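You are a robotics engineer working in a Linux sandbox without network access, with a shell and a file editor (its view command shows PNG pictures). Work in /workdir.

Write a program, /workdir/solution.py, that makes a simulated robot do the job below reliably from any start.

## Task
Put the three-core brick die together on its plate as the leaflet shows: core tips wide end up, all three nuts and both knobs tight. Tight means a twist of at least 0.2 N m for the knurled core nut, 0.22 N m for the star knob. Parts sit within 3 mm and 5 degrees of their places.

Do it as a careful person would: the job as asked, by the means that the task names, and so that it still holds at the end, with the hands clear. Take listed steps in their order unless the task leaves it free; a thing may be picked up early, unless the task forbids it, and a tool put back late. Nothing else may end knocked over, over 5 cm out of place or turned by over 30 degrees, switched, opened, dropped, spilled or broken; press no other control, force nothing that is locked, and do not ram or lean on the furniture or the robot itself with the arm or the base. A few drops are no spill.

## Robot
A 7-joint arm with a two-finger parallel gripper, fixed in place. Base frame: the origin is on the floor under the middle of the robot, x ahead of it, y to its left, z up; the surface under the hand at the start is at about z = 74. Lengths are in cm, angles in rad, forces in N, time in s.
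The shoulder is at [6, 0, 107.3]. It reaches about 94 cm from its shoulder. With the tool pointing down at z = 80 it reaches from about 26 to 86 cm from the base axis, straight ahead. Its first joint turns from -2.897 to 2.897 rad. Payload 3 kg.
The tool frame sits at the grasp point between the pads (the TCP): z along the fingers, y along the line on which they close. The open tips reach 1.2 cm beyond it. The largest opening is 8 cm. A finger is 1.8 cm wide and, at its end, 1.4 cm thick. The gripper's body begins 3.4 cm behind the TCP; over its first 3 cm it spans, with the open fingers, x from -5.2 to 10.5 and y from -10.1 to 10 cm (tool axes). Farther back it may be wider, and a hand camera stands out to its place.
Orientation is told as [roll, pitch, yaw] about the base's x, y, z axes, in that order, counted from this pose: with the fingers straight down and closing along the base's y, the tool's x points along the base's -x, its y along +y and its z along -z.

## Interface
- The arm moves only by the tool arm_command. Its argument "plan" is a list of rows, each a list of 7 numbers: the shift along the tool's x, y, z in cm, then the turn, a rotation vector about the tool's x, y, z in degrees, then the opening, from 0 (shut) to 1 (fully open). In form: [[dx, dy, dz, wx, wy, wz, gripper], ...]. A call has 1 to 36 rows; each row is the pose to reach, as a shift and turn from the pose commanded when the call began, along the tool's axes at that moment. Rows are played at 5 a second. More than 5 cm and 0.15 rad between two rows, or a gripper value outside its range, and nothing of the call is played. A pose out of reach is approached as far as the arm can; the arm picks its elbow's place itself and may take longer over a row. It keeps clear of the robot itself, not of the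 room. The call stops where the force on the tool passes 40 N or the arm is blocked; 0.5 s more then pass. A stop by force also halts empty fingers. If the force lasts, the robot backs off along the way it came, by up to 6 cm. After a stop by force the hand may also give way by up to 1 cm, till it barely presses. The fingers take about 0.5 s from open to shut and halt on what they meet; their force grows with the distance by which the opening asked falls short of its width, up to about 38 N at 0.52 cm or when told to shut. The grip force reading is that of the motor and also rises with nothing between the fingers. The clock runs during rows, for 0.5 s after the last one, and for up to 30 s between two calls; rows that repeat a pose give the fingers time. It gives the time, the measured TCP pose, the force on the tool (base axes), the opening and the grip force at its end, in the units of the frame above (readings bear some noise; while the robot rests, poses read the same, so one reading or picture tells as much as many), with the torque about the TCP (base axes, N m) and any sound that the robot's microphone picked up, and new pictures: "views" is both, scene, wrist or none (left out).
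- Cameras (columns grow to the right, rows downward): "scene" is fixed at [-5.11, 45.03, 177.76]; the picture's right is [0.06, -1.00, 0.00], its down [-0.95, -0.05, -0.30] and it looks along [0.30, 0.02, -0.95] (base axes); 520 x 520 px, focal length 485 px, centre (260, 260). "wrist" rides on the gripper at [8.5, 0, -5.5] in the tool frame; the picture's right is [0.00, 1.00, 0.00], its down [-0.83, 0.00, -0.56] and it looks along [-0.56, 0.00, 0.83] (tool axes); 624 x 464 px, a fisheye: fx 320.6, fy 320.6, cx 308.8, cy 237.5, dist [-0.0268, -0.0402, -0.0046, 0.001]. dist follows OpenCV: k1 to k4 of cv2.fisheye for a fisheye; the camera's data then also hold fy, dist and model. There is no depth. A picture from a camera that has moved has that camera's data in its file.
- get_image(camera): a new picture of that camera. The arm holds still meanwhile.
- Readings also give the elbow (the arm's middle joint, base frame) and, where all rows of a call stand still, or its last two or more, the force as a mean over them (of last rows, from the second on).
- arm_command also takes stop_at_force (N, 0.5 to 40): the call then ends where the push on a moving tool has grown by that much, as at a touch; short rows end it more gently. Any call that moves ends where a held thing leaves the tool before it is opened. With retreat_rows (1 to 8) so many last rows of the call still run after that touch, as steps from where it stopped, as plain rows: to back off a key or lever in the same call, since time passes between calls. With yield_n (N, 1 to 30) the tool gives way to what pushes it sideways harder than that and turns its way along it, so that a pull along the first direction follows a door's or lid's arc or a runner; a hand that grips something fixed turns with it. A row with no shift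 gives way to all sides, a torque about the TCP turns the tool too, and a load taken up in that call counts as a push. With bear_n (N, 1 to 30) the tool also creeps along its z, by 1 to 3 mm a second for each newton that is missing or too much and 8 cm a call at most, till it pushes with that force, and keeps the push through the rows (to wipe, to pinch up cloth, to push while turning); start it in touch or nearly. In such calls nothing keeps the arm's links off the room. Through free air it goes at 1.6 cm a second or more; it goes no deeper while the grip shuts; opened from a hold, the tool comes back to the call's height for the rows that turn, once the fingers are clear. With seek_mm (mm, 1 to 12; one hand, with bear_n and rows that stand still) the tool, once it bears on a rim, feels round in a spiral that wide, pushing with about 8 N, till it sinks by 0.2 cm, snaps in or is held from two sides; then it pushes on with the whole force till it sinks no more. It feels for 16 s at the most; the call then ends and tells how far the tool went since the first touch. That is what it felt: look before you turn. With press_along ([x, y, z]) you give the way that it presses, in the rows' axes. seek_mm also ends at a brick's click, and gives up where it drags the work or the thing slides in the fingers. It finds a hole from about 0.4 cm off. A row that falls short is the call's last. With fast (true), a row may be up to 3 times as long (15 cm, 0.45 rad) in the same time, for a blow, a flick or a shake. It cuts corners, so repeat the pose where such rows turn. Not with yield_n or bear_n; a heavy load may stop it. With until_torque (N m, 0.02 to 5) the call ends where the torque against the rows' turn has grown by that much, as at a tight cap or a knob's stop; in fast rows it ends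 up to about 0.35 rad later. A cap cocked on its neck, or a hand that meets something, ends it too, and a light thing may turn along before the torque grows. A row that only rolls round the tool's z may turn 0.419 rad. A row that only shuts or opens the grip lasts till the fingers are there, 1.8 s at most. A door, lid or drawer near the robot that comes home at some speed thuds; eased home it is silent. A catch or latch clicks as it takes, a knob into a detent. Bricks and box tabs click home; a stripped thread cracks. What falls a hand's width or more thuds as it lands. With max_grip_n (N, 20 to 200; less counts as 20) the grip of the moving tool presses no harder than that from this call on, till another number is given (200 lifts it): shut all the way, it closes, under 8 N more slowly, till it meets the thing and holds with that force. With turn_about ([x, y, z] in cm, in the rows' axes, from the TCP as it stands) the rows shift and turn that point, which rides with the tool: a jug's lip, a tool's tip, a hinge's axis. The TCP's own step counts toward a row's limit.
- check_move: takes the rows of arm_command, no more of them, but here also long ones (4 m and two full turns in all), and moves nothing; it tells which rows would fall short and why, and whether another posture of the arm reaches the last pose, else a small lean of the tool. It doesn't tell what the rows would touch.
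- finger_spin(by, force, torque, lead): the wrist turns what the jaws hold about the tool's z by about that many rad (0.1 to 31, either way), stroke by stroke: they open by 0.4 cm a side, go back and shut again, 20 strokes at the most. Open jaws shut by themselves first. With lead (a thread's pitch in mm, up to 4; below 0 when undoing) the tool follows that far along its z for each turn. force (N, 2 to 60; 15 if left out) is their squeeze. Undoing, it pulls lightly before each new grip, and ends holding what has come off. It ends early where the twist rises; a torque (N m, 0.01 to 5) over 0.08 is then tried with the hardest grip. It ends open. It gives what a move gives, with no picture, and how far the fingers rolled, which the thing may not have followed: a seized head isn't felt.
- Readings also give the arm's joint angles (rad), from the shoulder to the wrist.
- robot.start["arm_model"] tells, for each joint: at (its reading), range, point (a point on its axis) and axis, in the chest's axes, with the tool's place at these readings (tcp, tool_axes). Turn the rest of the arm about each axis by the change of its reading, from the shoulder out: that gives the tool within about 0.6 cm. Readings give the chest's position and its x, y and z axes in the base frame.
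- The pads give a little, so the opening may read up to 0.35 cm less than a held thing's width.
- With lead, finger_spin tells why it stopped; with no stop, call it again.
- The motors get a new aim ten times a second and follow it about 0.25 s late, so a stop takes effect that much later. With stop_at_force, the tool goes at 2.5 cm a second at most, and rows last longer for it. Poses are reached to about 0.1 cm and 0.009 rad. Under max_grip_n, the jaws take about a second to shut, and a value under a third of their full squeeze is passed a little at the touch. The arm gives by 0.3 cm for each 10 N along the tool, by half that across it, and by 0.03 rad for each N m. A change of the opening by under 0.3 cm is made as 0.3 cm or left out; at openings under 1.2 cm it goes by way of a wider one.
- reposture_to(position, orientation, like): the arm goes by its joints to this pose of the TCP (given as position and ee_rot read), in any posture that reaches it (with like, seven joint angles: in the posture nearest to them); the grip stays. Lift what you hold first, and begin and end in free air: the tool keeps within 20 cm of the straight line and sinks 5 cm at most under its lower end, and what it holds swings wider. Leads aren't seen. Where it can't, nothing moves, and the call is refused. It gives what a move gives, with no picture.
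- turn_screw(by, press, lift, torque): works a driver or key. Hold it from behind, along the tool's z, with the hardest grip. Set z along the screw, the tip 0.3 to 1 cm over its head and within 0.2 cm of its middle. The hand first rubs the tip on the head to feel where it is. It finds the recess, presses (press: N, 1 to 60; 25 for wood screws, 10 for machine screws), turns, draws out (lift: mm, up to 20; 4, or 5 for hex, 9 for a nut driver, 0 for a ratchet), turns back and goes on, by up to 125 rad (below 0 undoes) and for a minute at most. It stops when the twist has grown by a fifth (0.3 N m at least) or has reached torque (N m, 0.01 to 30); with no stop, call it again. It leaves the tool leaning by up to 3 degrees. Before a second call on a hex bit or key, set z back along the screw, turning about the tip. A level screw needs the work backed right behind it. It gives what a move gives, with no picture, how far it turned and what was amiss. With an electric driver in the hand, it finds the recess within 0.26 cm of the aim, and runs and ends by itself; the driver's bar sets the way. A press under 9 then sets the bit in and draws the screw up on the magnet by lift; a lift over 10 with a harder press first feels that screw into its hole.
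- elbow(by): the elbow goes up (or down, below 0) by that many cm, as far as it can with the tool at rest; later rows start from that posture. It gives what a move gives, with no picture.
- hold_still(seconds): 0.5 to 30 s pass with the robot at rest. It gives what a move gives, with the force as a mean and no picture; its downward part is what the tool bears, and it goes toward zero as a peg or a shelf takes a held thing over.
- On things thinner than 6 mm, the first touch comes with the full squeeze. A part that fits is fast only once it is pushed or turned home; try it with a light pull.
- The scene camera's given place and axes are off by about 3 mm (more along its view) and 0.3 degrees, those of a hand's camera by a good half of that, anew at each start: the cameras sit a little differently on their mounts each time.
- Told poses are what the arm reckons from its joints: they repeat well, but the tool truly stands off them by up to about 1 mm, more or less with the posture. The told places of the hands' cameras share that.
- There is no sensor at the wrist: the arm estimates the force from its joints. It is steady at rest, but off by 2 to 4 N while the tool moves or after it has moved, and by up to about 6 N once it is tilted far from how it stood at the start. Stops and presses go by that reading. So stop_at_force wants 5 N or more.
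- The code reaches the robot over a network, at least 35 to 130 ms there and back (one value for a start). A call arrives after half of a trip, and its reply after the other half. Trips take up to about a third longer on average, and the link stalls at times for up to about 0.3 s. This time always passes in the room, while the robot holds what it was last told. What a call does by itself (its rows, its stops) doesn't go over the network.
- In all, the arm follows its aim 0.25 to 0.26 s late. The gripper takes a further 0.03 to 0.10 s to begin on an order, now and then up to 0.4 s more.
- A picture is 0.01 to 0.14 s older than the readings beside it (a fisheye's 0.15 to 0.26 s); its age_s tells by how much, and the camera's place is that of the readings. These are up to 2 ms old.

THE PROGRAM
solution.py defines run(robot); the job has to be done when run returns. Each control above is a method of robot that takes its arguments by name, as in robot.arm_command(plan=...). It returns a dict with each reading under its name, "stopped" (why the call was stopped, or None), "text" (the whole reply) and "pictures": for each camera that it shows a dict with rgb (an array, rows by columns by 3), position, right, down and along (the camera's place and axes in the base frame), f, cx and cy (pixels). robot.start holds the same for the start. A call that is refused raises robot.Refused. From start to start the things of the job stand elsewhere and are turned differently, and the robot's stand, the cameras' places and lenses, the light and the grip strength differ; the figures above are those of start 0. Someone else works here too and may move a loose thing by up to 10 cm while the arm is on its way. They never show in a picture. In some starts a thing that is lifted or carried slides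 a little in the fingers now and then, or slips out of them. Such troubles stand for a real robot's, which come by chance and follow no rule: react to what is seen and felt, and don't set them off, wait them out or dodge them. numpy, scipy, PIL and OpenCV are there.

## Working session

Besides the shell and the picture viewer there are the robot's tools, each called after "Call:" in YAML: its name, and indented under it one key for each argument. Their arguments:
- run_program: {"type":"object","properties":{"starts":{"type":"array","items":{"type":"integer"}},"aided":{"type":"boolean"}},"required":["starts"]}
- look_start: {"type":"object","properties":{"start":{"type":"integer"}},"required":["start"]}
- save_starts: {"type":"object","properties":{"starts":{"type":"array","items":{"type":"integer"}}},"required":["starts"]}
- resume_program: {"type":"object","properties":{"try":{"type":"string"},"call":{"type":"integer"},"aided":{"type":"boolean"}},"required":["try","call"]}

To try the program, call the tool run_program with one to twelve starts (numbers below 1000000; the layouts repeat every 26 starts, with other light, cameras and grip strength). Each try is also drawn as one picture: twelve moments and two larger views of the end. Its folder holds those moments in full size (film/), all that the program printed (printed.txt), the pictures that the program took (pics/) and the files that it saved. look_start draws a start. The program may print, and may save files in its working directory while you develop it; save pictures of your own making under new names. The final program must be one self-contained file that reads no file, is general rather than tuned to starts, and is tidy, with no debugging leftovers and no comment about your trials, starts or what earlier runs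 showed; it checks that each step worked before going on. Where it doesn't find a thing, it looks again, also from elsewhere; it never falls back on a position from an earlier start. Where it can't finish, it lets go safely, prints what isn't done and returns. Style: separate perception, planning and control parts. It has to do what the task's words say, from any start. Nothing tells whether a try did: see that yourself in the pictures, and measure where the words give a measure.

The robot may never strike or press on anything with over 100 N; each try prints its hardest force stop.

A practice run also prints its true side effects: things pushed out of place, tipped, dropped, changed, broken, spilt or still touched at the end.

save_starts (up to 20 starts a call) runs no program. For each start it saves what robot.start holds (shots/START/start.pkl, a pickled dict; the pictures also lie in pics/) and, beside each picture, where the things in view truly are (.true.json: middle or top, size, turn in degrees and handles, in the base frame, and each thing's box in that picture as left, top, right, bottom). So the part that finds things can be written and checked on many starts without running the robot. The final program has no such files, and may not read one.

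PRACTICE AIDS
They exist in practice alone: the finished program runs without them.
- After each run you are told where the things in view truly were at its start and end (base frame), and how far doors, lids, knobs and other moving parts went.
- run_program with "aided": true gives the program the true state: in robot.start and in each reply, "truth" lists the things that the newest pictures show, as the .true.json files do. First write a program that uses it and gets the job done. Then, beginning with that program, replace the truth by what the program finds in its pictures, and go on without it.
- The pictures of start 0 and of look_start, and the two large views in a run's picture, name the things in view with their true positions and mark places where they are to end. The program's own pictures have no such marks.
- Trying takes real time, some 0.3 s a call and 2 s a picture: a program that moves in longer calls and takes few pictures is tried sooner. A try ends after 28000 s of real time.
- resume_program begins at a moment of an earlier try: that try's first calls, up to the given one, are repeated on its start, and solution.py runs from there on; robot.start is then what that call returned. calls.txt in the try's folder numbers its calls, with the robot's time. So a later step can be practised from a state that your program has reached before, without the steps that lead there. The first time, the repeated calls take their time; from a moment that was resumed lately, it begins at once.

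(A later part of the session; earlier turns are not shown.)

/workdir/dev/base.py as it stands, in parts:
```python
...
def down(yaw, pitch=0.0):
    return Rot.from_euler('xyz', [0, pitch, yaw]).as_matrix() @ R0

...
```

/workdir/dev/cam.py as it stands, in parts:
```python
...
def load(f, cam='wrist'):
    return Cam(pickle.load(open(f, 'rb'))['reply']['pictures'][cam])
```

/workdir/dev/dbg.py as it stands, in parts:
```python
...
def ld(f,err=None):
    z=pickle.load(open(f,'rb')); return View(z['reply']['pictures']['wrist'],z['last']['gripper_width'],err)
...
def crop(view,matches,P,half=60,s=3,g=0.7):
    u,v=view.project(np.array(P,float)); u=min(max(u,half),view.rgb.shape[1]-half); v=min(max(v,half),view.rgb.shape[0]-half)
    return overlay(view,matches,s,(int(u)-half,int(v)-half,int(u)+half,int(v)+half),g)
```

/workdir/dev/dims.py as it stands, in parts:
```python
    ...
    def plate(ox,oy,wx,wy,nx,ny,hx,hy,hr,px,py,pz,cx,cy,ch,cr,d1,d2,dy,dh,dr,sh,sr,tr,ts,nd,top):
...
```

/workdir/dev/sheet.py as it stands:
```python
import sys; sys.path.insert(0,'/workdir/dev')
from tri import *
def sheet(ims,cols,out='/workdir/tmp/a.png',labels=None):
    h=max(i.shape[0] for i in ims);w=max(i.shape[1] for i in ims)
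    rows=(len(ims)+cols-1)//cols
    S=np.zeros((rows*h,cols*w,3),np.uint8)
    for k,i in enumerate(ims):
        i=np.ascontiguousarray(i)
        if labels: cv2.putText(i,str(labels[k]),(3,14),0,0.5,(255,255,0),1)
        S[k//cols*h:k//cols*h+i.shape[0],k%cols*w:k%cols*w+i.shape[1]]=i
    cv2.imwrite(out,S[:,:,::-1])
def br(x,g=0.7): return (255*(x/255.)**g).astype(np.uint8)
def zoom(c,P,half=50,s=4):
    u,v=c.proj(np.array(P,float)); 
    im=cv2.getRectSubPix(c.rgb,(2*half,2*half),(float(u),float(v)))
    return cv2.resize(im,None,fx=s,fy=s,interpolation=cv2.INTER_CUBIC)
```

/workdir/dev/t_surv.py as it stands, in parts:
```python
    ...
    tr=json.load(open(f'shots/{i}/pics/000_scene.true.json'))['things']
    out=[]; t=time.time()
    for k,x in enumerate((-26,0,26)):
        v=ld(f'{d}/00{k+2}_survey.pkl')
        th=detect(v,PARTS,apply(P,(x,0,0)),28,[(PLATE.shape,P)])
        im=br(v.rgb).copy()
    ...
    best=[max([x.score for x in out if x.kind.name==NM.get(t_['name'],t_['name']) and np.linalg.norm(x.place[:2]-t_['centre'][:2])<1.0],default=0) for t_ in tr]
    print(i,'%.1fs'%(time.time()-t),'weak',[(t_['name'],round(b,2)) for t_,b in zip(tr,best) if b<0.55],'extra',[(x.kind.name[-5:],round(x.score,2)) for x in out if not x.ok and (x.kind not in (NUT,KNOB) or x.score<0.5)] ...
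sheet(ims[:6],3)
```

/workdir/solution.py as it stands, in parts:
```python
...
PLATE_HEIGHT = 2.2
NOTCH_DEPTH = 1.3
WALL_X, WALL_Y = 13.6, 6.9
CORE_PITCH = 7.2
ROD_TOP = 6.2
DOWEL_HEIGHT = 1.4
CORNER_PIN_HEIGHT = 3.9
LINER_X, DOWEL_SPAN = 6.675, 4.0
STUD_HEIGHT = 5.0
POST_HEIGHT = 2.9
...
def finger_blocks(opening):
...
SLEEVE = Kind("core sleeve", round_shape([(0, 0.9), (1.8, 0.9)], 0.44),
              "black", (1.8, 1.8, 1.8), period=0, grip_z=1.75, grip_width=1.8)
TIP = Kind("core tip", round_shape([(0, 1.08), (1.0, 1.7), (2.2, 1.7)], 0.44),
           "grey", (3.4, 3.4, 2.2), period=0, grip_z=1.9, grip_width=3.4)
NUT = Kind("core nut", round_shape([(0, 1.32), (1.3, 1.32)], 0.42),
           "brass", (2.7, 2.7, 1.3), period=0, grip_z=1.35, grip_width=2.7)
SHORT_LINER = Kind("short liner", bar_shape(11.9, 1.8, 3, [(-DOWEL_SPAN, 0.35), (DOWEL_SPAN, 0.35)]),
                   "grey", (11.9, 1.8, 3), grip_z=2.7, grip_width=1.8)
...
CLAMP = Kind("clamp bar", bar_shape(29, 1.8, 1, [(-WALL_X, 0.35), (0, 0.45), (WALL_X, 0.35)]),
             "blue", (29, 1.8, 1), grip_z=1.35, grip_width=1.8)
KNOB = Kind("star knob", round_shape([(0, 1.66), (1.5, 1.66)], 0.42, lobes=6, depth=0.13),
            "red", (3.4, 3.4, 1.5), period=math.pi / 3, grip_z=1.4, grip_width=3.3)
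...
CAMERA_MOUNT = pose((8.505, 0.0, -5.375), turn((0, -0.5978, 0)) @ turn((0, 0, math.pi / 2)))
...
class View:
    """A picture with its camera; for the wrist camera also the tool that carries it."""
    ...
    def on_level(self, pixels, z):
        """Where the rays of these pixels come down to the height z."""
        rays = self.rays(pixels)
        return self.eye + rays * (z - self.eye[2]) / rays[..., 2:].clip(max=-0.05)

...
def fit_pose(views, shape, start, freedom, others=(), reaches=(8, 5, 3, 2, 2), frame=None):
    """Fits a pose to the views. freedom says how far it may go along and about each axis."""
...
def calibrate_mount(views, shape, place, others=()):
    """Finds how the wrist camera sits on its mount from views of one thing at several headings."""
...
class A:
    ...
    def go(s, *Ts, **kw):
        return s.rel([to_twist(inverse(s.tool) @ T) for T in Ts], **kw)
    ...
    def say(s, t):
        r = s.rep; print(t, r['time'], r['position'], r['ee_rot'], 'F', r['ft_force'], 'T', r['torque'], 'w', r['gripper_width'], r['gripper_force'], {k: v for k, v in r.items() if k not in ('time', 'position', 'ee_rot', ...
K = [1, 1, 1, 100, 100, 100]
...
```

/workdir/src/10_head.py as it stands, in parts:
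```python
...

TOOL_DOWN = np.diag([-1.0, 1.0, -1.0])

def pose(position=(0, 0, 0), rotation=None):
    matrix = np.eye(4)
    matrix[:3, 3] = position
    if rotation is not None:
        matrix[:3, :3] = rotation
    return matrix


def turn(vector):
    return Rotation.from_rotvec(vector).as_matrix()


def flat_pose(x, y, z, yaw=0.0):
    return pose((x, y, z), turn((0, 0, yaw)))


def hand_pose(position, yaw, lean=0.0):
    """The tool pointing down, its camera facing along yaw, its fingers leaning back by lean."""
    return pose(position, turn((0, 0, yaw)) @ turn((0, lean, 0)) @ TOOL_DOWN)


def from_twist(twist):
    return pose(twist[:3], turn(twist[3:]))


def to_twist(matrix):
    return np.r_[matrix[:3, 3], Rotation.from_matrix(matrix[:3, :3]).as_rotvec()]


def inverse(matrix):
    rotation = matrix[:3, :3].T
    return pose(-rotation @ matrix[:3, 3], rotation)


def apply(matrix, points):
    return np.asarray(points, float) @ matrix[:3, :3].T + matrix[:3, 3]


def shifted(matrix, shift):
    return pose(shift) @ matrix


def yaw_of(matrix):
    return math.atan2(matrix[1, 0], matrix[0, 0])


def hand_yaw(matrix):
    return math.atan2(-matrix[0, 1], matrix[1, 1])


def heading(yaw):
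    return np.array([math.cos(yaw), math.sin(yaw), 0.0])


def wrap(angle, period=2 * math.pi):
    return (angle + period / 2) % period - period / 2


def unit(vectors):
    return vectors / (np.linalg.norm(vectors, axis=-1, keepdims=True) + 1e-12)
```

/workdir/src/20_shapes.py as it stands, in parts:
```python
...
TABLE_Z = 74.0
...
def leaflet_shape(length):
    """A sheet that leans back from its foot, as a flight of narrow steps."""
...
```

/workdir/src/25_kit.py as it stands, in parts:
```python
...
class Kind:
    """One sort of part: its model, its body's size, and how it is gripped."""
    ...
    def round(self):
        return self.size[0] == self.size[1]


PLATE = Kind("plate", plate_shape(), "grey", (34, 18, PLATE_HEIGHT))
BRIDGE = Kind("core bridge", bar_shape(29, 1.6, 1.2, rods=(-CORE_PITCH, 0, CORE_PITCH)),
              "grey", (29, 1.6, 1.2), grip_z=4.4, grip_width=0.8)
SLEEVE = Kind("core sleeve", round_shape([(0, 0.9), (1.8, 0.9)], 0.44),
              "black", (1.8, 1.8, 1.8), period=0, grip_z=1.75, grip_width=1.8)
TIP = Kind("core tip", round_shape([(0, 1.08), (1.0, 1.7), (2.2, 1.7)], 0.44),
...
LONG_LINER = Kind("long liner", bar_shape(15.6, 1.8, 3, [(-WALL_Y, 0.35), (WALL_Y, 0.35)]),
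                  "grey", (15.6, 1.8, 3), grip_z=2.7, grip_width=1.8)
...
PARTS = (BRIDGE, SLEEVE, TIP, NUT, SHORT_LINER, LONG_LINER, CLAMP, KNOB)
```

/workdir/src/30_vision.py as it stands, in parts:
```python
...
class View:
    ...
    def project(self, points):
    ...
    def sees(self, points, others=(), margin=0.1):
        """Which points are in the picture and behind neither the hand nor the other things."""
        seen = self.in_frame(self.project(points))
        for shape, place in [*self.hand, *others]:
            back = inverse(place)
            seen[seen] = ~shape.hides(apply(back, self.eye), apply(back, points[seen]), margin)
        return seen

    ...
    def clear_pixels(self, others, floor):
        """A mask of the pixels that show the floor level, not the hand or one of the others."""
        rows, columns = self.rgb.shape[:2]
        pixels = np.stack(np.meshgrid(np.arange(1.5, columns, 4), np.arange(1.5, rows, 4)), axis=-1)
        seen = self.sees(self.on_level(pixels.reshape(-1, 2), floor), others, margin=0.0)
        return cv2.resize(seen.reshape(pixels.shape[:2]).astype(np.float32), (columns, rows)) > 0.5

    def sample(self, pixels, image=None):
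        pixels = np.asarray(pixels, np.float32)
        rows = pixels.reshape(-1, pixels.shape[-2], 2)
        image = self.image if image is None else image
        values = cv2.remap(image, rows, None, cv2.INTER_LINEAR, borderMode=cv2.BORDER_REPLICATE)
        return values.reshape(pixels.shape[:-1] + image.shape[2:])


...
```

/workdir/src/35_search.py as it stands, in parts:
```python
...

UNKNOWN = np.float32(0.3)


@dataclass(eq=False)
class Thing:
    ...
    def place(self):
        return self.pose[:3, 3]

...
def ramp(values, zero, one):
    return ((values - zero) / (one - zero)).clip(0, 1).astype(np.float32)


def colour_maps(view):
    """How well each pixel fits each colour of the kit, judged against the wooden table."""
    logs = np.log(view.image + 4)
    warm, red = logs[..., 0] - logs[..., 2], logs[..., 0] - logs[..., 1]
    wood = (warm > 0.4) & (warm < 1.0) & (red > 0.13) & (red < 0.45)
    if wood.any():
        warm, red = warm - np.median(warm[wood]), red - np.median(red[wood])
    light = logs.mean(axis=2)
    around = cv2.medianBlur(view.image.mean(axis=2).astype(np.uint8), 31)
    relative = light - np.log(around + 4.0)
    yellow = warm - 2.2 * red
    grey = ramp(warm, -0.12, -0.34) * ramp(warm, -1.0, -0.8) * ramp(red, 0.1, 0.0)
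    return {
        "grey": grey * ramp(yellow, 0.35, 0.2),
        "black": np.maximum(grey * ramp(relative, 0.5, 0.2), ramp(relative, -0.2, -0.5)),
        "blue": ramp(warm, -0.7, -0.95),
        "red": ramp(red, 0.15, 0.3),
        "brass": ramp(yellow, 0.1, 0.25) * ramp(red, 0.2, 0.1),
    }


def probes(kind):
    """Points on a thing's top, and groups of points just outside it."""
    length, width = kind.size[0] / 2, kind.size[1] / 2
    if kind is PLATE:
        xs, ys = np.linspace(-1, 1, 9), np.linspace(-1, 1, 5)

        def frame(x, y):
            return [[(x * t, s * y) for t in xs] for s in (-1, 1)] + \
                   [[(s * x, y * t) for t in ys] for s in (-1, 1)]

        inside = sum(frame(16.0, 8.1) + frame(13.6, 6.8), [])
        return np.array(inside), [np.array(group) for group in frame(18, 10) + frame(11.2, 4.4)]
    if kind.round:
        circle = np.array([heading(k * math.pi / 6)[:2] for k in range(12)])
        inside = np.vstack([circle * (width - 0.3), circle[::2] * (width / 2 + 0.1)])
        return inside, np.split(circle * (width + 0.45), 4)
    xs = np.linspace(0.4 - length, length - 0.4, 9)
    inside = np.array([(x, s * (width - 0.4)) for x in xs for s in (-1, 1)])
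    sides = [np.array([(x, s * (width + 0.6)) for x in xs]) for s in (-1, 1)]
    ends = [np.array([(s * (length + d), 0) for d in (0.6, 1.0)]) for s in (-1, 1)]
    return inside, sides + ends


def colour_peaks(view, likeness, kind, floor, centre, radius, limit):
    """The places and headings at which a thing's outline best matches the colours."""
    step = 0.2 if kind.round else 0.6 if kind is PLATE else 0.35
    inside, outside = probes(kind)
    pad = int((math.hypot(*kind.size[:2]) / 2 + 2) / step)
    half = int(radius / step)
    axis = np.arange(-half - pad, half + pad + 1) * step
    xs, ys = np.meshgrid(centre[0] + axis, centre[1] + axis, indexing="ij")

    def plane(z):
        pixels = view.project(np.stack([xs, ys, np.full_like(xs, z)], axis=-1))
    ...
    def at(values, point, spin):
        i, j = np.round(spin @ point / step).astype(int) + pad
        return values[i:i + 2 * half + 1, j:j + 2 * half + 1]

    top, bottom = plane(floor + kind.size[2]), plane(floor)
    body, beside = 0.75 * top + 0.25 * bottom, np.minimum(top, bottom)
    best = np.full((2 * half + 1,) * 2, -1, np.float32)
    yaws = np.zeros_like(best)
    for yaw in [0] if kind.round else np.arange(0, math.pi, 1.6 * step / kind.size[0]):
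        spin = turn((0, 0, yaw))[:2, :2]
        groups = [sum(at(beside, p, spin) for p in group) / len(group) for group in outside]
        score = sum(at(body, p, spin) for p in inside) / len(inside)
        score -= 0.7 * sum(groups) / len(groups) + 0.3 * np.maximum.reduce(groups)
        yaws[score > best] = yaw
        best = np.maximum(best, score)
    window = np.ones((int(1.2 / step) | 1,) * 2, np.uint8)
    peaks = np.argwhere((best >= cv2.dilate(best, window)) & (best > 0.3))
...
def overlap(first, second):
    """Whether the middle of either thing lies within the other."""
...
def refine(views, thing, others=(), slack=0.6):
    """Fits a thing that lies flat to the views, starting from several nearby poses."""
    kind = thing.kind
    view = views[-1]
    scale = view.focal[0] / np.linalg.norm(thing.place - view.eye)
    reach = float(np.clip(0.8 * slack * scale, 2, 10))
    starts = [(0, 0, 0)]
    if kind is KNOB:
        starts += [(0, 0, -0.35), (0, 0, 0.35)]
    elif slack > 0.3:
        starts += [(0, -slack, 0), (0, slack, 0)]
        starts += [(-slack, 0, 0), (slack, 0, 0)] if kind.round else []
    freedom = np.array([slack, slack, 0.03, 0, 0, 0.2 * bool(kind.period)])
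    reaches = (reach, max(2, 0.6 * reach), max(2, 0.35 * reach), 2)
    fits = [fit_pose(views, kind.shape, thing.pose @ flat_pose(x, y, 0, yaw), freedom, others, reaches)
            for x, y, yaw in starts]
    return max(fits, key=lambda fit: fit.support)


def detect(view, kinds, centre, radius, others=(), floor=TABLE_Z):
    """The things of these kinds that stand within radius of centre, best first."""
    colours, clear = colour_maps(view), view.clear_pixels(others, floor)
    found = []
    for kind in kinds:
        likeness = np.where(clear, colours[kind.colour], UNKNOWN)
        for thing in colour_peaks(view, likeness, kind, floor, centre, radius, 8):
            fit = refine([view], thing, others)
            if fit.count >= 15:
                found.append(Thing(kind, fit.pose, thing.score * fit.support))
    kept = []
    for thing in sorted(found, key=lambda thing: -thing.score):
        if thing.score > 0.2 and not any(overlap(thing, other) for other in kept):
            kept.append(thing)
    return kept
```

View /workdir/tmp/a.png

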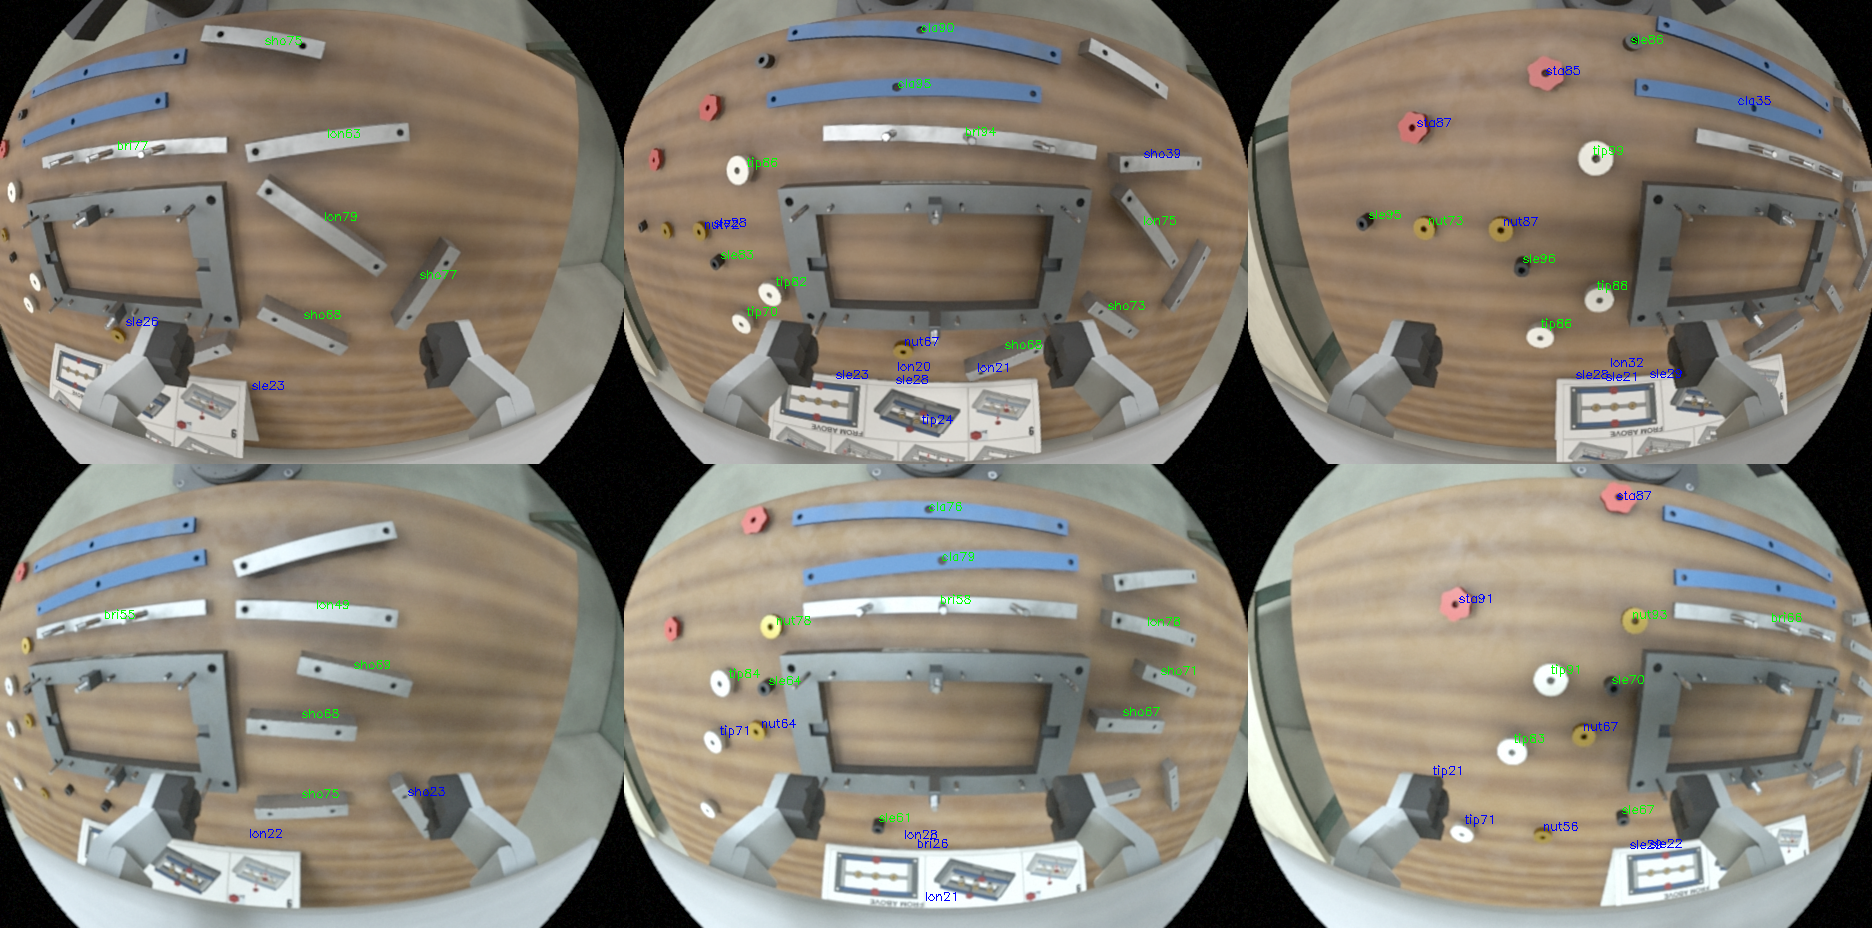

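```bash
cd /workdir && python - <<'EOF'
s=open('src/25_kit.py').read()
s=s.replace('''BRIDGE = Kind(''','''LEAFLET = Kind("leaflet", leaflet_shape(44), "grey", (42, 1, 0), period=2 * math.pi)
BRIDGE = Kind(''',1)
s=s.replace("grip_z=4.4, grip_width=0.8","grip_z=4.6, grip_width=0.8").replace("period=0, grip_z=1.75","period=0, grip_z=2.0")
open('src/25_kit.py','w').write(s)
s=open('src/35_search.py').read()
s=s.replace('''    if kind.round:
        circle''','''    if kind is LEAFLET:
        rows = [np.array([(x, y) for x in np.linspace(1 - length, length - 1, 11)])
                for y in (-0.8, 0.5, 1.5)]
        ends = [np.array([(s * (length + d), 0.5) for d in (0.8, 2)]) for s in (-1, 1)]
        return np.vstack(rows[1:]), rows[:1] + ends
    if kind.round:
        circle''')
s=s.replace("step = 0.2 if kind.round else 0.6 if kind is PLATE else 0.35","step = 0.2 if kind.round else 0.35 if kind in PARTS else 0.6")
s=s.replace("np.arange(0, math.pi, 1.6 * step / kind.size[0])","np.arange(0, kind.period, 1.6 * step / kind.size[0])")
s=s.rstrip()+'''


def detect_leaflet(view, plate):
    """The leaflet's foot behind the plate, or None."""
    likeness = np.where(view.clear_pixels([], TABLE_Z), colour_maps(view)["grey"], UNKNOWN)
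    peaks = colour_peaks(view, likeness, LEAFLET, TABLE_Z, apply(plate.pose, (0, 22, 0)), 15, 5)
    facing = [peak for peak in peaks if peak.pose[:3, 1] @ plate.pose[:3, 1] > 0.8]
    return facing[0] if facing else None


'''
open('src/35_search.py','w').write(s)
EOF
cat > dev/t_leaf.py <<'EOF'
import sys,time; sys.path.insert(0,'/workdir/dev')
from dbg import *
ims=[]
for i in [1, 2, 3, 4, 8, 9, 11, 15, 18, 19, 20, 21]:
    d=f'runs/007_start{i}'; P=pickle.load(open(d+'/plate.pkl','rb'))
    out=[]
    for f in ('001_first','002_survey','003_survey','004_survey'):
        v=ld(f'{d}/{f}.pkl'); t=time.time(); L=detect_leaflet(v,Thing(PLATE,P))
        out.append(None if L is None else (to_twist(inverse(P)@L.pose)[[0,1,5]].round(2).tolist(),round(L.score,2)))
    print(i,out,'%.1f'%(time.time()-t))
i=2; d=f'runs/007_start{i}'; P=pickle.load(open(d+'/plate.pkl','rb'))
v=ld(f'{d}/002_survey.pkl'); c=colour_maps(v)
for th in colour_peaks(v,c['grey'],LONG_LINER,74,apply(P,(-26,0,0)),28,8):
    f=refine([v],th); print(th.place,th.score,f.support,f.pose[:3,3])
    if np.linalg.norm(th.place[:2]-(12.5,49.6))<2: ims.append(crop(v,f.edges,th.place,110,3))
ims.append(np.dstack([(c['grey']*255).astype(np.uint8)]*3))
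sheet(ims,2)
EOF
python dev/t_leaf.py
```

```text
1 [([5.09, 21.16, 0.01], 0.68), ([5.12, 5.89, -0.06], 0.71), ([-2.94, 6.3, 0.01], 0.75), ([-4.64, 6.29, 0.01], 0.75)] 0.1
2 [([-0.47, 6.3, 0.01], 0.71), ([0.8, 5.88, -0.02], 0.66), ([-3.02, 6.31, -0.04], 0.74), ([-3.87, 6.31, -0.06], 0.68)] 0.1
3 [([-3.39, 20.3, 0.06], 0.68), ([3.81, 6.3, 0.03], 0.73), ([2.96, 6.3, 0.03], 0.74), ([-0.43, 6.3, -0.01], 0.68)] 0.1
4 [([1.67, 18.59, -0.07], 0.67), ([2.52, 18.59, -0.07], 0.64), ([2.43, 6.71, 0.05], 0.64), ([-0.97, 6.73, -0.07], 0.68)] 0.1
8 [([-3.56, 20.7, 0.09], 0.71), ([-0.78, 6.97, -0.07], 0.64), ([-14.6, 7.78, -0.11], 0.68), ([-4.37, 6.87, -0.07], 0.67)] 0.1
9 [([-0.43, 18.18, 0.03], 0.69), ([0.42, 18.18, -0.02], 0.62), ([0.82, 6.73, -0.07], 0.63), ([-0.43, 18.18, 0.03], 0.68)] 0.1
11 [([5.51, 20.71, 0.14], 0.74), ([0.38, 6.3, 0.0], 0.66), ([2.08, 6.3, 0.05], 0.68), ([6.36, 20.71, 0.14], 0.7)] 0.1
15 [([-8.49, 22.02, -0.06], 0.78), ([4.21, 6.72, -0.06], 0.7), ([3.79, 6.3, -0.01], 0.72), ([1.24, 6.3, -0.06], 0.69)] 0.1
18 [([9.62, 20.29, 0.17], 0.66), ([9.62, 19.69, 0.19], 0.65), ([6.62, 20.26, 0.14], 0.66), ([7.82, 20.28, 0.17], 0.67)] 0.1
19 [([1.27, 19.03, -0.06], 0.8), ([1.7, 18.61, -0.06], 0.71), ([-0.43, 6.3, 0.0], 0.7), ([-3.83, 6.3, -0.04], 0.69)] 0.1
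20 [([3.82, 22.42, 0.06], 0.79), ([1.26, 6.3, 0.01], 0.69), ([-0.44, 6.3, -0.01], 0.69), ([-0.86, 5.88, -0.01], 0.68)] 0.1
21 [([0.0, 21.15, -0.03], 0.74), ([-0.36, 6.3, -0.01], 0.68), ([-3.76, 6.29, 0.01], 0.69), ([-5.45, 6.28, 0.01], 0.68)] 0.1
[34.609 70.104 74.   ] 0.7567275166511536 0.4277690351009369 [34.589 70.085 73.999]
[-0.391 87.604 74.   ] 0.7463734745979309 0.12799394130706787 [-0.074 87.248 74.   ]
[25.159 63.104 74.   ] 0.7423089742660522 0.4496682286262512 [24.993 63.245 73.999]
[16.759 54.004 74.   ] 0.7389406561851501 0.658625602722168 [16.624 54.041 73.997]
[46.159 70.804 74.   ] 0.7330470085144043 0.3042329251766205 [46.309 70.446 74.   ]
[18.509 61.354 74.   ] 0.7294195294380188 0.4253195524215698 [18.611 60.903 73.999]
[24.459 81.304 74.   ] 0.6659494638442993 0.3150777220726013 [24.494 81.081 74.   ]
[52.809 45.954 74.   ] 0.5762637853622437 0.21457768976688385 [53.287 46.42  74.   ]
```

View /workdir/tmp/a.png

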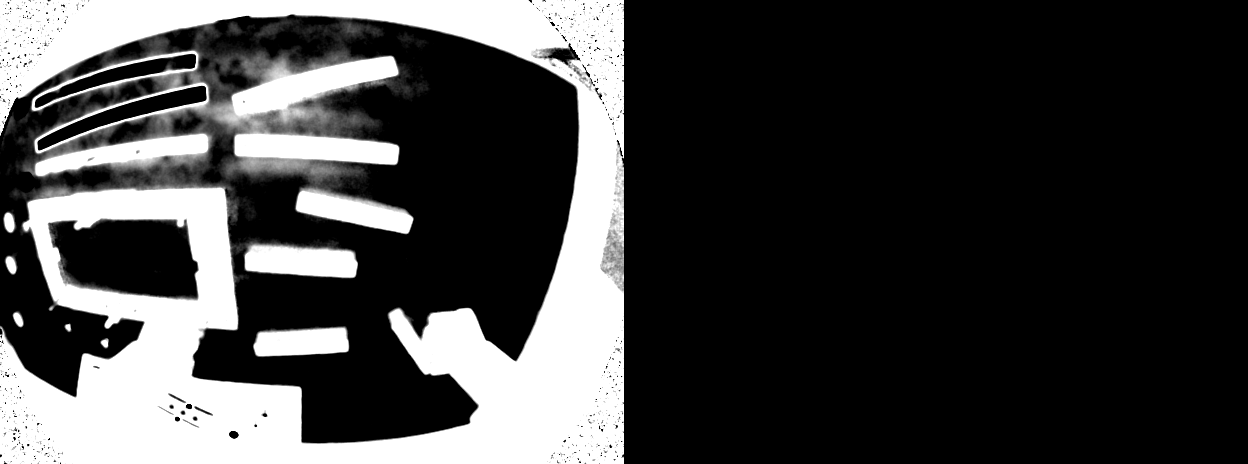

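```bash
cd /workdir && cat > dev/t_col.py <<'EOF'
import sys,time; sys.path.insert(0,'/workdir/dev')
from dbg import *
NM={'knurled core nut':'core nut'}; KD={k.name:k for k in PARTS}
for i in [1, 2, 3, 4, 8, 9, 11, 15, 18, 19, 20, 21]:
    d=f'runs/007_start{i}'; P=pickle.load(open(d+'/plate.pkl','rb'))
    tr=json.load(open(f'shots/{i}/pics/000_scene.true.json'))['things']
    T=[Thing(KD[NM.get(t['name'],t['name'])],flat_pose(*t['centre'][:2],74,math.radians(t['yaw']))) for t in tr]
    vals={}
    for f in ('002_survey','003_survey','004_survey'):
        v=ld(f'{d}/{f}.pkl'); logs=np.log(v.image+4); warm=logs[...,0]-logs[...,2]; red=logs[...,0]-logs[...,1]
        wood=(warm>0.4)&(warm<1)&(red>.13)&(red<.45); m=np.median(warm[wood]); 
        g=apply(P,np.array([(x,y,0) for x in np.arange(-38,15,.7) for y in np.arange(-24,15,.7)]))
        g=g[v.sees(g,[(PLATE.shape,P)]+[t.model for t in T],0.8)]
        vals.setdefault('wood',[]).append(v.sample(v.project(g),warm)/m); vals.setdefault('m',[]).append([m])
        for t in T:
            p=probes(t.kind)[0]; p=apply(t.pose,np.c_[p,np.full(len(p),t.kind.size[2])]); p=p[v.sees(p,[],0.8)&(np.linalg.norm(p[:,:2]-v.eye[:2],axis=1)<25)]
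            if len(p): vals.setdefault(t.kind.name[-5:],[]).append(v.sample(v.project(p),warm)/m)
    print(i,*['%s %s'%(k,np.percentile(np.concatenate(x),[2,10,50] if k=='wood' else [50] if k=='m' else [10,50,90]).round(2)) for k,x in vals.items() if k not in('e nut','ridge')])
EOF
python dev/t_col.py
```

```text
1 wood [0.73 0.84 0.99] m [0.49] liner [-0.04  0.01  0.09] p bar [-1.56 -1.34 -1.13] leeve [-0.1  -0.05  0.32] e tip [0.13 0.17 0.21]
2 wood [0.52 0.65 0.85] m [0.44] liner [-0.28 -0.22  0.37] p bar [-1.93 -1.47 -1.06] leeve [-0.51  0.33  0.72] e tip [-0.09 -0.02  0.79]
3 wood [0.74 0.83 0.98] m [0.5] liner [-0.02  0.01  0.27] p bar [-1.55 -1.23 -0.96] leeve [-0.19 -0.09  0.15] e tip [0.   0.14 0.31]
4 wood [0.69 0.8  1.02] m [0.55] liner [0.06 0.12 0.28] p bar [-1.35 -1.02 -0.53] e tip [0.02 0.19 0.54]
8 wood [0.82 0.89 1.01] m [0.69] liner [0.24 0.32 0.47] p bar [-0.84 -0.51 -0.13] leeve [0.27 0.46 0.9 ] e tip [0.36 0.38 0.5 ]
9 wood [0.78 0.87 1.01] m [0.68] liner [0.22 0.33 0.61] p bar [-0.86 -0.54 -0.26] e tip [0.3  0.44 0.57] leeve [0.17 0.28 0.79]
11 wood [0.71 0.82 0.98] m [0.52] liner [-0.    0.03  0.13] p bar [-1.5  -1.32 -1.04] leeve [-0.07 -0.05  0.05] e tip [0.17 0.2  0.25]
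15 wood [0.76 0.85 1.03] m [0.72] liner [0.26 0.3  0.36] p bar [-0.75 -0.59 -0.44] leeve [0.19 0.21 0.32] e tip [0.02 0.13 0.27]
18 wood [0.67 0.79 1.  ] m [0.56] liner [0.08 0.13 0.21] p bar [-1.32 -1.08 -0.83] e tip [0.09 0.29 0.35] leeve [-0.02 -0.01  0.19]
19 wood [0.85 0.9  1.  ] m [0.65] liner [0.21 0.23 0.27] p bar [-0.96 -0.76 -0.51] e tip [0.32 0.33 0.38] leeve [0.17 0.36 0.57]
20 wood [0.74 0.85 1.01] m [0.58] liner [0.07 0.14 0.22] p bar [-1.25 -1.03 -0.82] e tip [0.2  0.23 0.31] leeve [-0.02  0.07  0.46]
21 wood [0.79 0.88 1.02] m [0.62] liner [0.16 0.19 0.26] p bar [-1.06 -0.88 -0.63] leeve [0.12 0.38 0.79] e tip [0.21 0.32 0.64]
```

```bash
cd /workdir && python - <<'EOF'
s=open('src/35_search.py').read()
s=s.replace("wood = (warm > 0.4) & (warm < 1.0) & (red > 0.13) & (red < 0.45)","wood = (warm > 0.2) & (warm < 1.0) & (red > 0.06) & (red < 0.45) & (logs[..., 0] > 3.5)")
s=s.replace("grey = ramp(warm, -0.12, -0.34)","grey = ramp(warm, -0.15, -0.33)")
s=s.replace("view.clear_pixels([], TABLE_Z), colour_maps(view)[\"grey\"], UNKNOWN)","clear, colour_maps(view)[\"grey\"], UNKNOWN)").replace('''or None."""
    likeness''','''or None."""
    clear = view.clear_pixels([plate.model], TABLE_Z)
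    likeness''')
open('src/35_search.py','w').write(s)
s=open('dev/t_surv.py').read()
s=s.replace("out=[]; t=time.time()","out=[]; t=time.time(); L=detect_leaflet(ld(f'{d}/001_first.pkl'),Thing(PLATE,P)); print(to_twist(inverse(P)@L.pose)[[0,1,5]],round(L.score,2),end=' ')").replace("[(PLATE.shape,P)])","[(PLATE.shape,P),L.model])").replace("x.score<0.5)]","x.score<0.5) and x.score>0.3]")
open('dev/t_surv.py','w').write(s)
EOF
python dev/t_surv.py; python dev/t_detect.py | cut -c1-200
```

```text
[ 5.093 21.161  0.013] 0.68 1 7.5s weak [] extra [('liner', 0.4), ('p bar', 0.35)]
[-3.394 22.01  -0.015] 0.67 2 7.6s weak [('core tip', 0), ('short liner', 0), ('long liner', 0.51)] extra [('p bar', 0.33), ('e tip', 0.65), ('e tip', 0.67)]
[-3.395 20.305  0.056] 0.68 3 8.2s weak [] extra [('e nut', 0.31), ('leeve', 0.3), ('e nut', 0.49)]
[ 1.671 18.593 -0.066] 0.67 4 8.0s weak [('core sleeve', 0), ('knurled core nut', 0)] extra [('p bar', 0.3), (' knob', 0.49), ('liner', 0.31)]
[-3.565 20.699  0.093] 0.7 8 8.0s weak [] extra [('leeve', 0.34), ('liner', 0.31)]
[-0.43  18.182  0.003] 0.7 9 7.8s weak [('core sleeve', 0)] extra [('liner', 0.46), ('p bar', 0.35), ('leeve', 0.3)]
[ 5.512 20.711  0.139] 0.74 11 7.9s weak [] extra [('p bar', 0.38)]
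[-8.485 22.016 -0.06 ] 0.8 15 7.6s weak [] extra []
[ 9.617 20.292  0.166] 0.68 18 7.6s weak [] extra [('leeve', 0.33)]
[ 1.271 19.03  -0.065] 0.81 19 7.5s weak [] extra [('p bar', 0.34), ('p bar', 0.33)]
[ 4.243 22.845  0.056] 0.8 20 7.9s weak [('core bridge', 0.5)] extra []
[ 0.003 21.151 -0.031] 0.73 21 7.8s weak [] extra [('liner', 0.38)]
0 2.7s plate [(0.91, [10.0, 5.0])] maxerr 0.72 minscore 0.74 nuts 2 knobs 2 [('core sleeve', 0.36), ('core sleeve', 0.3), ('core bridge', 0.24)]
1 2.6s plate [(0.93, [7.0, 12.0])] maxerr 0.54 minscore 0.56 nuts 3 knobs 2 [('core sleeve', 0.33), ('core sleeve', 0.26), ('core bridge', 0.25)]
2 2.8s plate [(0.89, [-3.0, 6.0])] maxerr 0.62 minscore 0.64 nuts 3 knobs 2 -short liner -short liner -short liner -long liner [('short liner', 0.44), ('core tip', 0.28), ('core tip', 0.27), ('core br
3 2.9s plate [(0.93, [11.0, 7.0])] maxerr 0.89 minscore 0.76 nuts 5 knobs 2 [('core sleeve', 0.37), ('core bridge', 0.26), ('core bridge', 0.23)]
4 2.6s plate [(0.6, [4.0, -2.0])] maxerr 0.52 minscore 0.32 nuts 3 knobs 2 -core bridge -clamp bar -clamp bar [('core sleeve', 0.31), ('short liner', 0.2)]
5 2.5s plate [(0.92, [5.0, 8.0])] maxerr 0.63 minscore 0.71 nuts 3 knobs 2 [('core bridge', 0.23), ('core bridge', 0.22)]
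6 1.8s plate [] maxerr 1.41 minscore 0.27 nuts 3 knobs 2 -clamp bar [('clamp bar', 0.49), ('long liner', 0.23), ('short liner', 0.22)]
7 2.6s plate [(0.92, [2.0, 1.0])] maxerr 0.51 minscore 0.74 nuts 3 knobs 2 -long liner [('core tip', 0.31), ('core bridge', 0.25), ('core sleeve', 0.22), ('core sleeve', 0.21)]
8 1.9s plate [] maxerr 0.56 minscore 0.67 nuts 4 knobs 2 -core bridge -short liner -clamp bar [('clamp bar', 0.54), ('core sleeve', 0.31), ('long liner', 0.26), ('core sleeve', 0.24)]
9 2.6s plate [(0.29, [-0.0, -1.0])] maxerr 0.72 minscore 0.71 nuts 3 knobs 2 -core bridge -long liner -long liner -clamp bar [('core sleeve', 0.36), ('core sleeve', 0.28), ('short liner', 0.27), ('sho
10 2.7s plate [(0.9, [9.0, 8.0])] maxerr 0.77 minscore 0.73 nuts 3 knobs 2 -short liner [('core sleeve', 0.41), ('core sleeve', 0.29), ('core bridge', 0.26), ('core bridge', 0.22), ('core bridge', 0.2
11 1.6s plate [] maxerr 1.23 minscore 0.33 nuts 2 knobs 2 -core bridge -short liner -long liner [('long liner', 0.31), ('core bridge', 0.29), ('short liner', 0.2)]
12 2.6s plate [(0.91, [-2.0, 4.0])] maxerr 0.61 minscore 0.72 nuts 3 knobs 2 -short liner -long liner -long liner [('core bridge', 0.24), ('core tip', 0.24)]
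13 2.7s plate [(0.94, [11.0, 3.0])] maxerr 0.43 minscore 0.72 nuts 3 knobs 2 -core sleeve [('core sleeve', 0.24), ('core sleeve', 0.24), ('core bridge', 0.24)]
14 2.8s plate [(0.87, [3.0, 0.0])] maxerr 0.48 minscore 0.48 nuts 3 knobs 2 [('core sleeve', 0.38), ('core sleeve', 0.32), ('core sleeve', 0.24)]
15 2.0s plate [] maxerr 1.12 minscore 0.52 nuts 3 knobs 2 -core bridge -core tip -clamp bar [('core sleeve', 0.38), ('long liner', 0.25)]
16 1.7s plate [] maxerr 0.67 minscore 0.44 nuts 3 knobs 2 -clamp bar -clamp bar []
17 1.7s plate [] maxerr 0.50 minscore 0.39 nuts 3 knobs 2 -core bridge -short liner -short liner -long liner [('core sleeve', 0.43), ('core sleeve', 0.35), ('short liner', 0.29), ('long liner', 0.28),
18 1.9s plate [] maxerr 1.04 minscore 0.70 nuts 3 knobs 2 -core bridge -core tip -clamp bar -clamp bar [('clamp bar', 0.36), ('core sleeve', 0.31), ('core bridge', 0.23), ('short liner', 0.23), ('long
19 2.6s plate [(0.91, [7.0, -2.0])] maxerr 0.78 minscore 0.38 nuts 3 knobs 2 -short liner [('core tip', 0.28), ('core bridge', 0.27), ('core tip', 0.22), ('core bridge', 0.22)]
20 2.6s plate [(0.9, [5.0, 7.0])] maxerr 0.61 minscore 0.69 nuts 3 knobs 2 -clamp bar -clamp bar [('core sleeve', 0.37), ('clamp bar', 0.36), ('core sleeve', 0.29)]
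21 2.5s plate [(0.54, [1.0, 3.0])] maxerr 1.48 minscore 0.85 nuts 5 knobs 2 -core bridge -core sleeve -core sleeve -short liner -short liner -short liner -short liner -long liner -long liner -clamp ba
22 2.6s plate [(0.92, [10.0, 1.0])] maxerr 1.00 minscore 0.71 nuts 3 knobs 2 [('core sleeve', 0.29)]
23 2.6s plate [(0.92, [9.0, -2.0])] maxerr 0.82 minscore 0.68 nuts 3 knobs 2 [('core sleeve', 0.38), ('core tip', 0.28), ('core bridge', 0.24), ('core tip', 0.23), ('core sleeve', 0.2)]
24 2.4s plate [(0.24, [4.0, -4.0])] maxerr 1.18 minscore 0.27 nuts 3 knobs 2 -core bridge -short liner -long liner -long liner -clamp bar [('core sleeve', 0.28), ('core tip', 0.27), ('short liner', 0.
25 2.7s plate [(0.85, [-1.0, 3.0])] maxerr 0.70 minscore 0.65 nuts 3 knobs 2 [('core sleeve', 0.28), ('core sleeve', 0.23)]
```

```bash
cd /workdir && python - <<'EOF'
s=open('src/35_search.py').read()
i=s.index("def detect(view"); j=s.index("def detect_leaflet")
s=s[:i]+'''def detect(view, kinds, centre, radius, others=(), known=(), floor=TABLE_Z):
    """The things of these kinds within radius of centre, best first; known ones get a bonus."""
    colours, clear = colour_maps(view), view.clear_pixels(others, floor)
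    found = []
    for kind in kinds:
        likeness = np.where(clear, colours[kind.colour], UNKNOWN)
        for thing in colour_peaks(view, likeness, kind, floor, centre, radius, 10):
            fit = refine([view], thing, others)
            expected = any(old.kind is kind and distance(old.place, fit.pose[:3, 3]) < 1 for old in known)
            if fit.count >= 15:
                found.append(Thing(kind, fit.pose, thing.score * fit.support + 0.12 * expected))
    kept = []
    for thing in sorted(found, key=lambda thing: -thing.score):
        if thing.score > LEAST_SCORE and not any(overlap(thing, other) for other in kept):
            kept.append(thing)
    return kept


'''+s[j:]
s=s.replace("UNKNOWN = np.float32(0.3)\n","UNKNOWN = np.float32(0.3)\nLEAST_SCORE = 0.42\n")
s=s.replace("""    freedom = np.array([slack, slack, 0.03, 0, 0, 0.2 * bool(kind.period)])
""","""    freedom = np.array([slack, slack, 0.03, 0, 0, 0.2 * bool(kind.period)])
    if kind is PLATE:
        freedom[2:5] = 0.3, 0.005, 0.005
""")
s=s.rstrip()+'''


def share_seen(view, thing, others):
    inside = probes(thing.kind)[0]
    top = np.c_[inside, np.full(len(inside), thing.kind.size[2])]
    return view.sees(apply(thing.pose, top), others).mean()


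def fit_in_hand(view, kind, in_hand):
    """How a held part sits in the jaws: as believed, unless the picture shows that it has slid."""
    spins = [flat_pose(0, 0, 0, yaw) for yaw in ((0, -0.35, 0.35) if kind is KNOB else (0,))]
    swivel = 0.2 if kind is KNOB else 0.03 if kind is BRIDGE else 0.0 if kind.round else 0.003

    def best(slides, freedom, reaches):
        starts = [view.tool @ from_twist(slide) @ in_hand @ spin for slide in slides for spin in spins]
        fits = [fit_pose([view], kind.shape, start, np.array([*freedom, swivel]), (), reaches, view.tool)
                for start in starts]
        return max(fits, key=lambda fit: fit.support)

    firm = best([np.zeros(6)], (0.02, 0.03, 0.02, 0.005, 0.005), (4, 3, 2, 2))
    slides = [np.array([0, 0, z, 0, pitch, 0]) for z in (0, 0.3, 0.6) for pitch in (0, -0.08, 0.08)]
    loose = best(slides, (0.15, 0.03, 0.3, 0.01, 0.05), (8, 5, 3, 2, 2))
    note('      in hand', kind.name, 'firm %.2f' % firm.support, tw(inverse(view.tool) @ firm.pose @ inverse(in_hand)), 'loose %.2f' % loose.support, tw(inverse(view.tool) @ loose.pose @ inverse(in_hand)))  #dev
    return loose if loose.support > firm.support + 0.1 else firm


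'''
open('src/35_search.py','w').write(s)
s=open('src/10_head.py').read()
s=s.replace('''def unit(vectors):''','''def distance(first, second):
    """The distance between two places as seen from above."""
    return math.hypot(first[0] - second[0], first[1] - second[1])


def tilt_of(matrix):
    """The angle between a pose's z axis and the vertical, up or down."""
    return math.acos(min(1.0, abs(matrix[2, 2])))


def unit(vectors):''')
s=s.replace('''def hand_pose(position, yaw, lean=0.0):
    """The tool pointing down, its camera facing along yaw, its fingers leaning back by lean."""
    return pose(position, turn((0, 0, yaw)) @ turn((0, lean, 0)) @ TOOL_DOWN)
''','''def hand_pose(position, yaw, lean=0.0, roll=0.0):
    """The tool pointing down, its camera facing along yaw, its fingers leaning back by lean."""
    return pose(position, turn((0, 0, yaw)) @ turn((roll, 0, 0)) @ turn((0, lean, 0)) @ TOOL_DOWN)
''')
s=s.replace('''def hand_yaw(matrix):
    return math.atan2(-matrix[0, 1], matrix[1, 1])
''','''def hand_angles(tool):
    """The yaw, lean and roll of a tool pose, as hand_pose takes them."""
    yaw, roll, lean = Rotation.from_matrix(tool[:3, :3] @ TOOL_DOWN).as_euler("ZXY")
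    return np.array([yaw, lean, roll])
''')
s=s.replace('''def shifted(matrix, shift):
    return pose(shift) @ matrix
''','''def shifted(matrix, shift):
    return pose(shift) @ matrix


def raised(matrix, height):
    return shifted(matrix, (0, 0, height))
''')
open('src/10_head.py','w').write(s)
EOF
cat > src/40_bench.py <<'EOF'
# =============================================================================
# Planning: the leaflet's steps and what stands on the bench
# =============================================================================

@dataclass(eq=False)
class Seat:
    """A part's place on the plate.

    On its way down the part passes guides that reach guide above the seat, keeps
    aside by dodge until it is past them, and is let go rest above the seat. A
    threaded part is then screwed home until it takes torque.
    """
    kind: Kind
    pose: np.ndarray
    guide: float
    rest: float = 0.0
    dodge: tuple = (0.0, 0.0, 0.0)
    torque: float = 0.0


def leaflet_steps():
    z = PLATE_HEIGHT - NOTCH_DEPTH
    rod_top, stud_top = z + ROD_TOP, PLATE_HEIGHT + STUD_HEIGHT
    seats = [Seat(BRIDGE, flat_pose(0, 0, z), NOTCH_DEPTH)]
    z += BRIDGE.size[2]
    for kind, rest, torque in ((SLEEVE, 0.25, 0), (TIP, 0, 0), (NUT, 0.65, 0.35)):
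        seats += [Seat(kind, flat_pose(x, 0, z), rod_top - z, rest, torque=torque)
                  for x in (-CORE_PITCH, 0, CORE_PITCH)]
        z += kind.size[2]
    z, sides = PLATE_HEIGHT, (1, -1)
    seats += [Seat(SHORT_LINER, flat_pose(s * LINER_X, t * WALL_Y, z), STUD_HEIGHT, dodge=(0.2 * s, 0, 0))
              for t in sides for s in sides]
    seats += [Seat(LONG_LINER, flat_pose(s * WALL_X, 0, z, math.pi / 2), CORNER_PIN_HEIGHT) for s in sides]
    z += LONG_LINER.size[2]
    seats += [Seat(CLAMP, flat_pose(0, t * WALL_Y, z), stud_top - z) for t in sides]
    z += CLAMP.size[2]
    seats += [Seat(KNOB, flat_pose(0, t * WALL_Y, z), stud_top - z, 0.65, torque=0.38) for t in sides]
    return seats


class Bench:
    """The plate with the seats that are filled, the leaflet, and the loose parts last seen."""

    def __init__(self, plate):
        self.plate = plate
        self.leaflet = None
        self.open_seats = leaflet_steps()
        self.filled_seats = []
        self.loose = []
        self.firm_ground = [plate.place[:2]]

    def fill(self, seat):
        self.open_seats.remove(seat)
        self.filled_seats.append(seat)

    def mounted(self, without=None):
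        return [(seat.kind.shape, self.plate.pose @ seat.pose)
                for seat in self.filled_seats if seat is not without]

    def fixtures(self):
        return [thing.model for thing in (self.plate, self.leaflet) if thing] + self.mounted()

    def models(self, without=None):
        return self.fixtures() + [thing.model for thing in self.loose if thing is not without]

    def of_kind(self, kind):
        return [thing for thing in self.loose if thing.kind is kind]

    def nearest(self, kind, place, within):
        near = [thing for thing in self.of_kind(kind) if distance(thing.place, place) < within]
        return min(near, key=lambda thing: distance(thing.place, place), default=None)

    def has_all(self, kinds):
        return all(sum(thing.score > 0.55 for thing in self.of_kind(kind))
                   >= sum(seat.kind is kind for seat in self.open_seats) for kind in kinds)

    def tallest_loose(self):
        """The height that a part may have which has been moved without being seen."""
        return max([seat.kind.size[2] for seat in self.open_seats], default=0)

    def on_table(self, points):
        """Whether the points lie among places where things have been seen to stand."""
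        hull = cv2.convexHull(np.array(self.firm_ground, np.float32))
        return all(cv2.pointPolygonTest(hull, (float(x), float(y)), True) > -1 for x, y, _ in points)

    def update(self, view, centre, radius):
        """Replaces what was known about the parts around centre by what the view shows."""
        fixtures = self.fixtures()
        kinds = [kind for kind in PARTS if any(seat.kind is kind for seat in self.open_seats)]
        found = detect(view, kinds, centre, radius, fixtures, self.loose)
        unseen = [old for old in self.loose if distance(old.place, centre) > radius - 1
                  or share_seen(view, old, self.models(without=old)) < 0.6]
        found = [new for new in found if new.score > 0.65 and share_seen(view, new, fixtures) > 0.6
                 or not any(overlap(new, old) for old in unseen)]
        self.loose = found + [old for old in unseen if not any(overlap(new, old) for new in found)]
        self.firm_ground += [thing.place[:2] for thing in found if thing.score > 0.65]


EOF
cat > src/45_plan.py <<'EOF'
# =============================================================================
# Planning: reach, clearance, grips and routes
# =============================================================================

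SHOULDER = np.array([6.0, 0.0, 107.3])
ARM_SPAN, WRIST_LENGTH, WRIST_OFFSET = 71.9, 20.7, 8.8
NEAREST_REACH = 24.0
WRIST_RANGE = (-1.75, 3.3)
FULL_OPENING = 8.0
HEADROOM = 1.2
LOOK_HEIGHT = 7.0
ROW_STEP, ROW_TURN = 3.0, 0.13


def bearing(place):
    return math.atan2(place[1] - SHOULDER[1], place[0] - SHOULDER[0])


def wrist_turn(tool):
    """The hand's yaw counted from the arm's own direction."""
    middle = sum(WRIST_RANGE) / 2
    return middle + wrap(hand_angles(tool)[0] - bearing(tool[:3, 3]) - middle)


def spare_reach(tool):
    """By how much the arm could still stretch at this pose; negative where it is out of reach."""
    if not WRIST_RANGE[0] < wrist_turn(tool) < WRIST_RANGE[1]:
        return -1.0
    axis = tool[:3, 2]
    inward = SHOULDER - (tool[:3, 3] - WRIST_LENGTH * axis)
    wrist = inward - WRIST_OFFSET * unit(inward - (inward @ axis) * axis)
    return min(ARM_SPAN - np.linalg.norm(wrist), distance(tool[:3, 3], SHOULDER) - NEAREST_REACH + 3)


def within_reach(place, farthest):
    """The nearest place that is neither too close to the arm's foot nor beyond farthest."""
    radius = np.clip(distance(place, SHOULDER), NEAREST_REACH + 4, farthest)
    return np.r_[(SHOULDER + radius * heading(bearing(place)))[:2], place[2]]


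class Relief:
    """The height of whatever stands on the table, each thing grown sideways by a margin."""
    CELL, HALF = 0.2, 110.0

    def __init__(self, models, margin, floor=TABLE_Z):
        side = int(2 * self.HALF / self.CELL)
        self.heights = np.full((side, side), floor, np.float32)
        hulls = [apply(place, hull) for shape, place in models for hull in shape.hulls]
        for hull in sorted(hulls, key=lambda hull: hull[:, 2].max()):
            cv2.fillConvexPoly(self.heights, cv2.convexHull(self.cells(hull)), max(floor, hull[:, 2].max()))
        disc = cv2.getStructuringElement(cv2.MORPH_ELLIPSE, (2 * round(margin / self.CELL) + 1,) * 2)
        self.heights = cv2.dilate(self.heights, disc)

    def cells(self, points):
        cells = np.round((points[:, :2] + self.HALF) / self.CELL)
        return cells.clip(0, len(self.heights) - 1).astype(np.int32)

    def clearance(self, points):
        columns, rows = self.cells(points).T
        return float((points[:, 2] - self.heights[rows, columns]).min())


def block_surface(low, high, step):
    axes = [np.linspace(a, b, 2 + int((b - a) / step)) for a, b in zip(low, high)]
    points = np.array(np.meshgrid(*axes)).reshape(3, -1).T
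    return points[((points == low) | (points == high)).any(axis=1)]


HAND_BODY = np.vstack([block_surface(low, high, step) for low, high, step in (
    ((-2.5, -10.2, -5.4), (2.5, 10.2, -3.4), 0.8), ((-3.2, -10.4, -11), (3.2, 10.4, -5.4), 1.5),
    ((-5.3, -3.2, -9), (10.6, 3.2, -3.4), 0.8), ((-6, -6, -26), (6, 6, -11), 3.0))])


def hand_points(opening):
    return np.vstack([HAND_BODY] + [block_surface(*block, 0.5) for block in finger_blocks(opening)])


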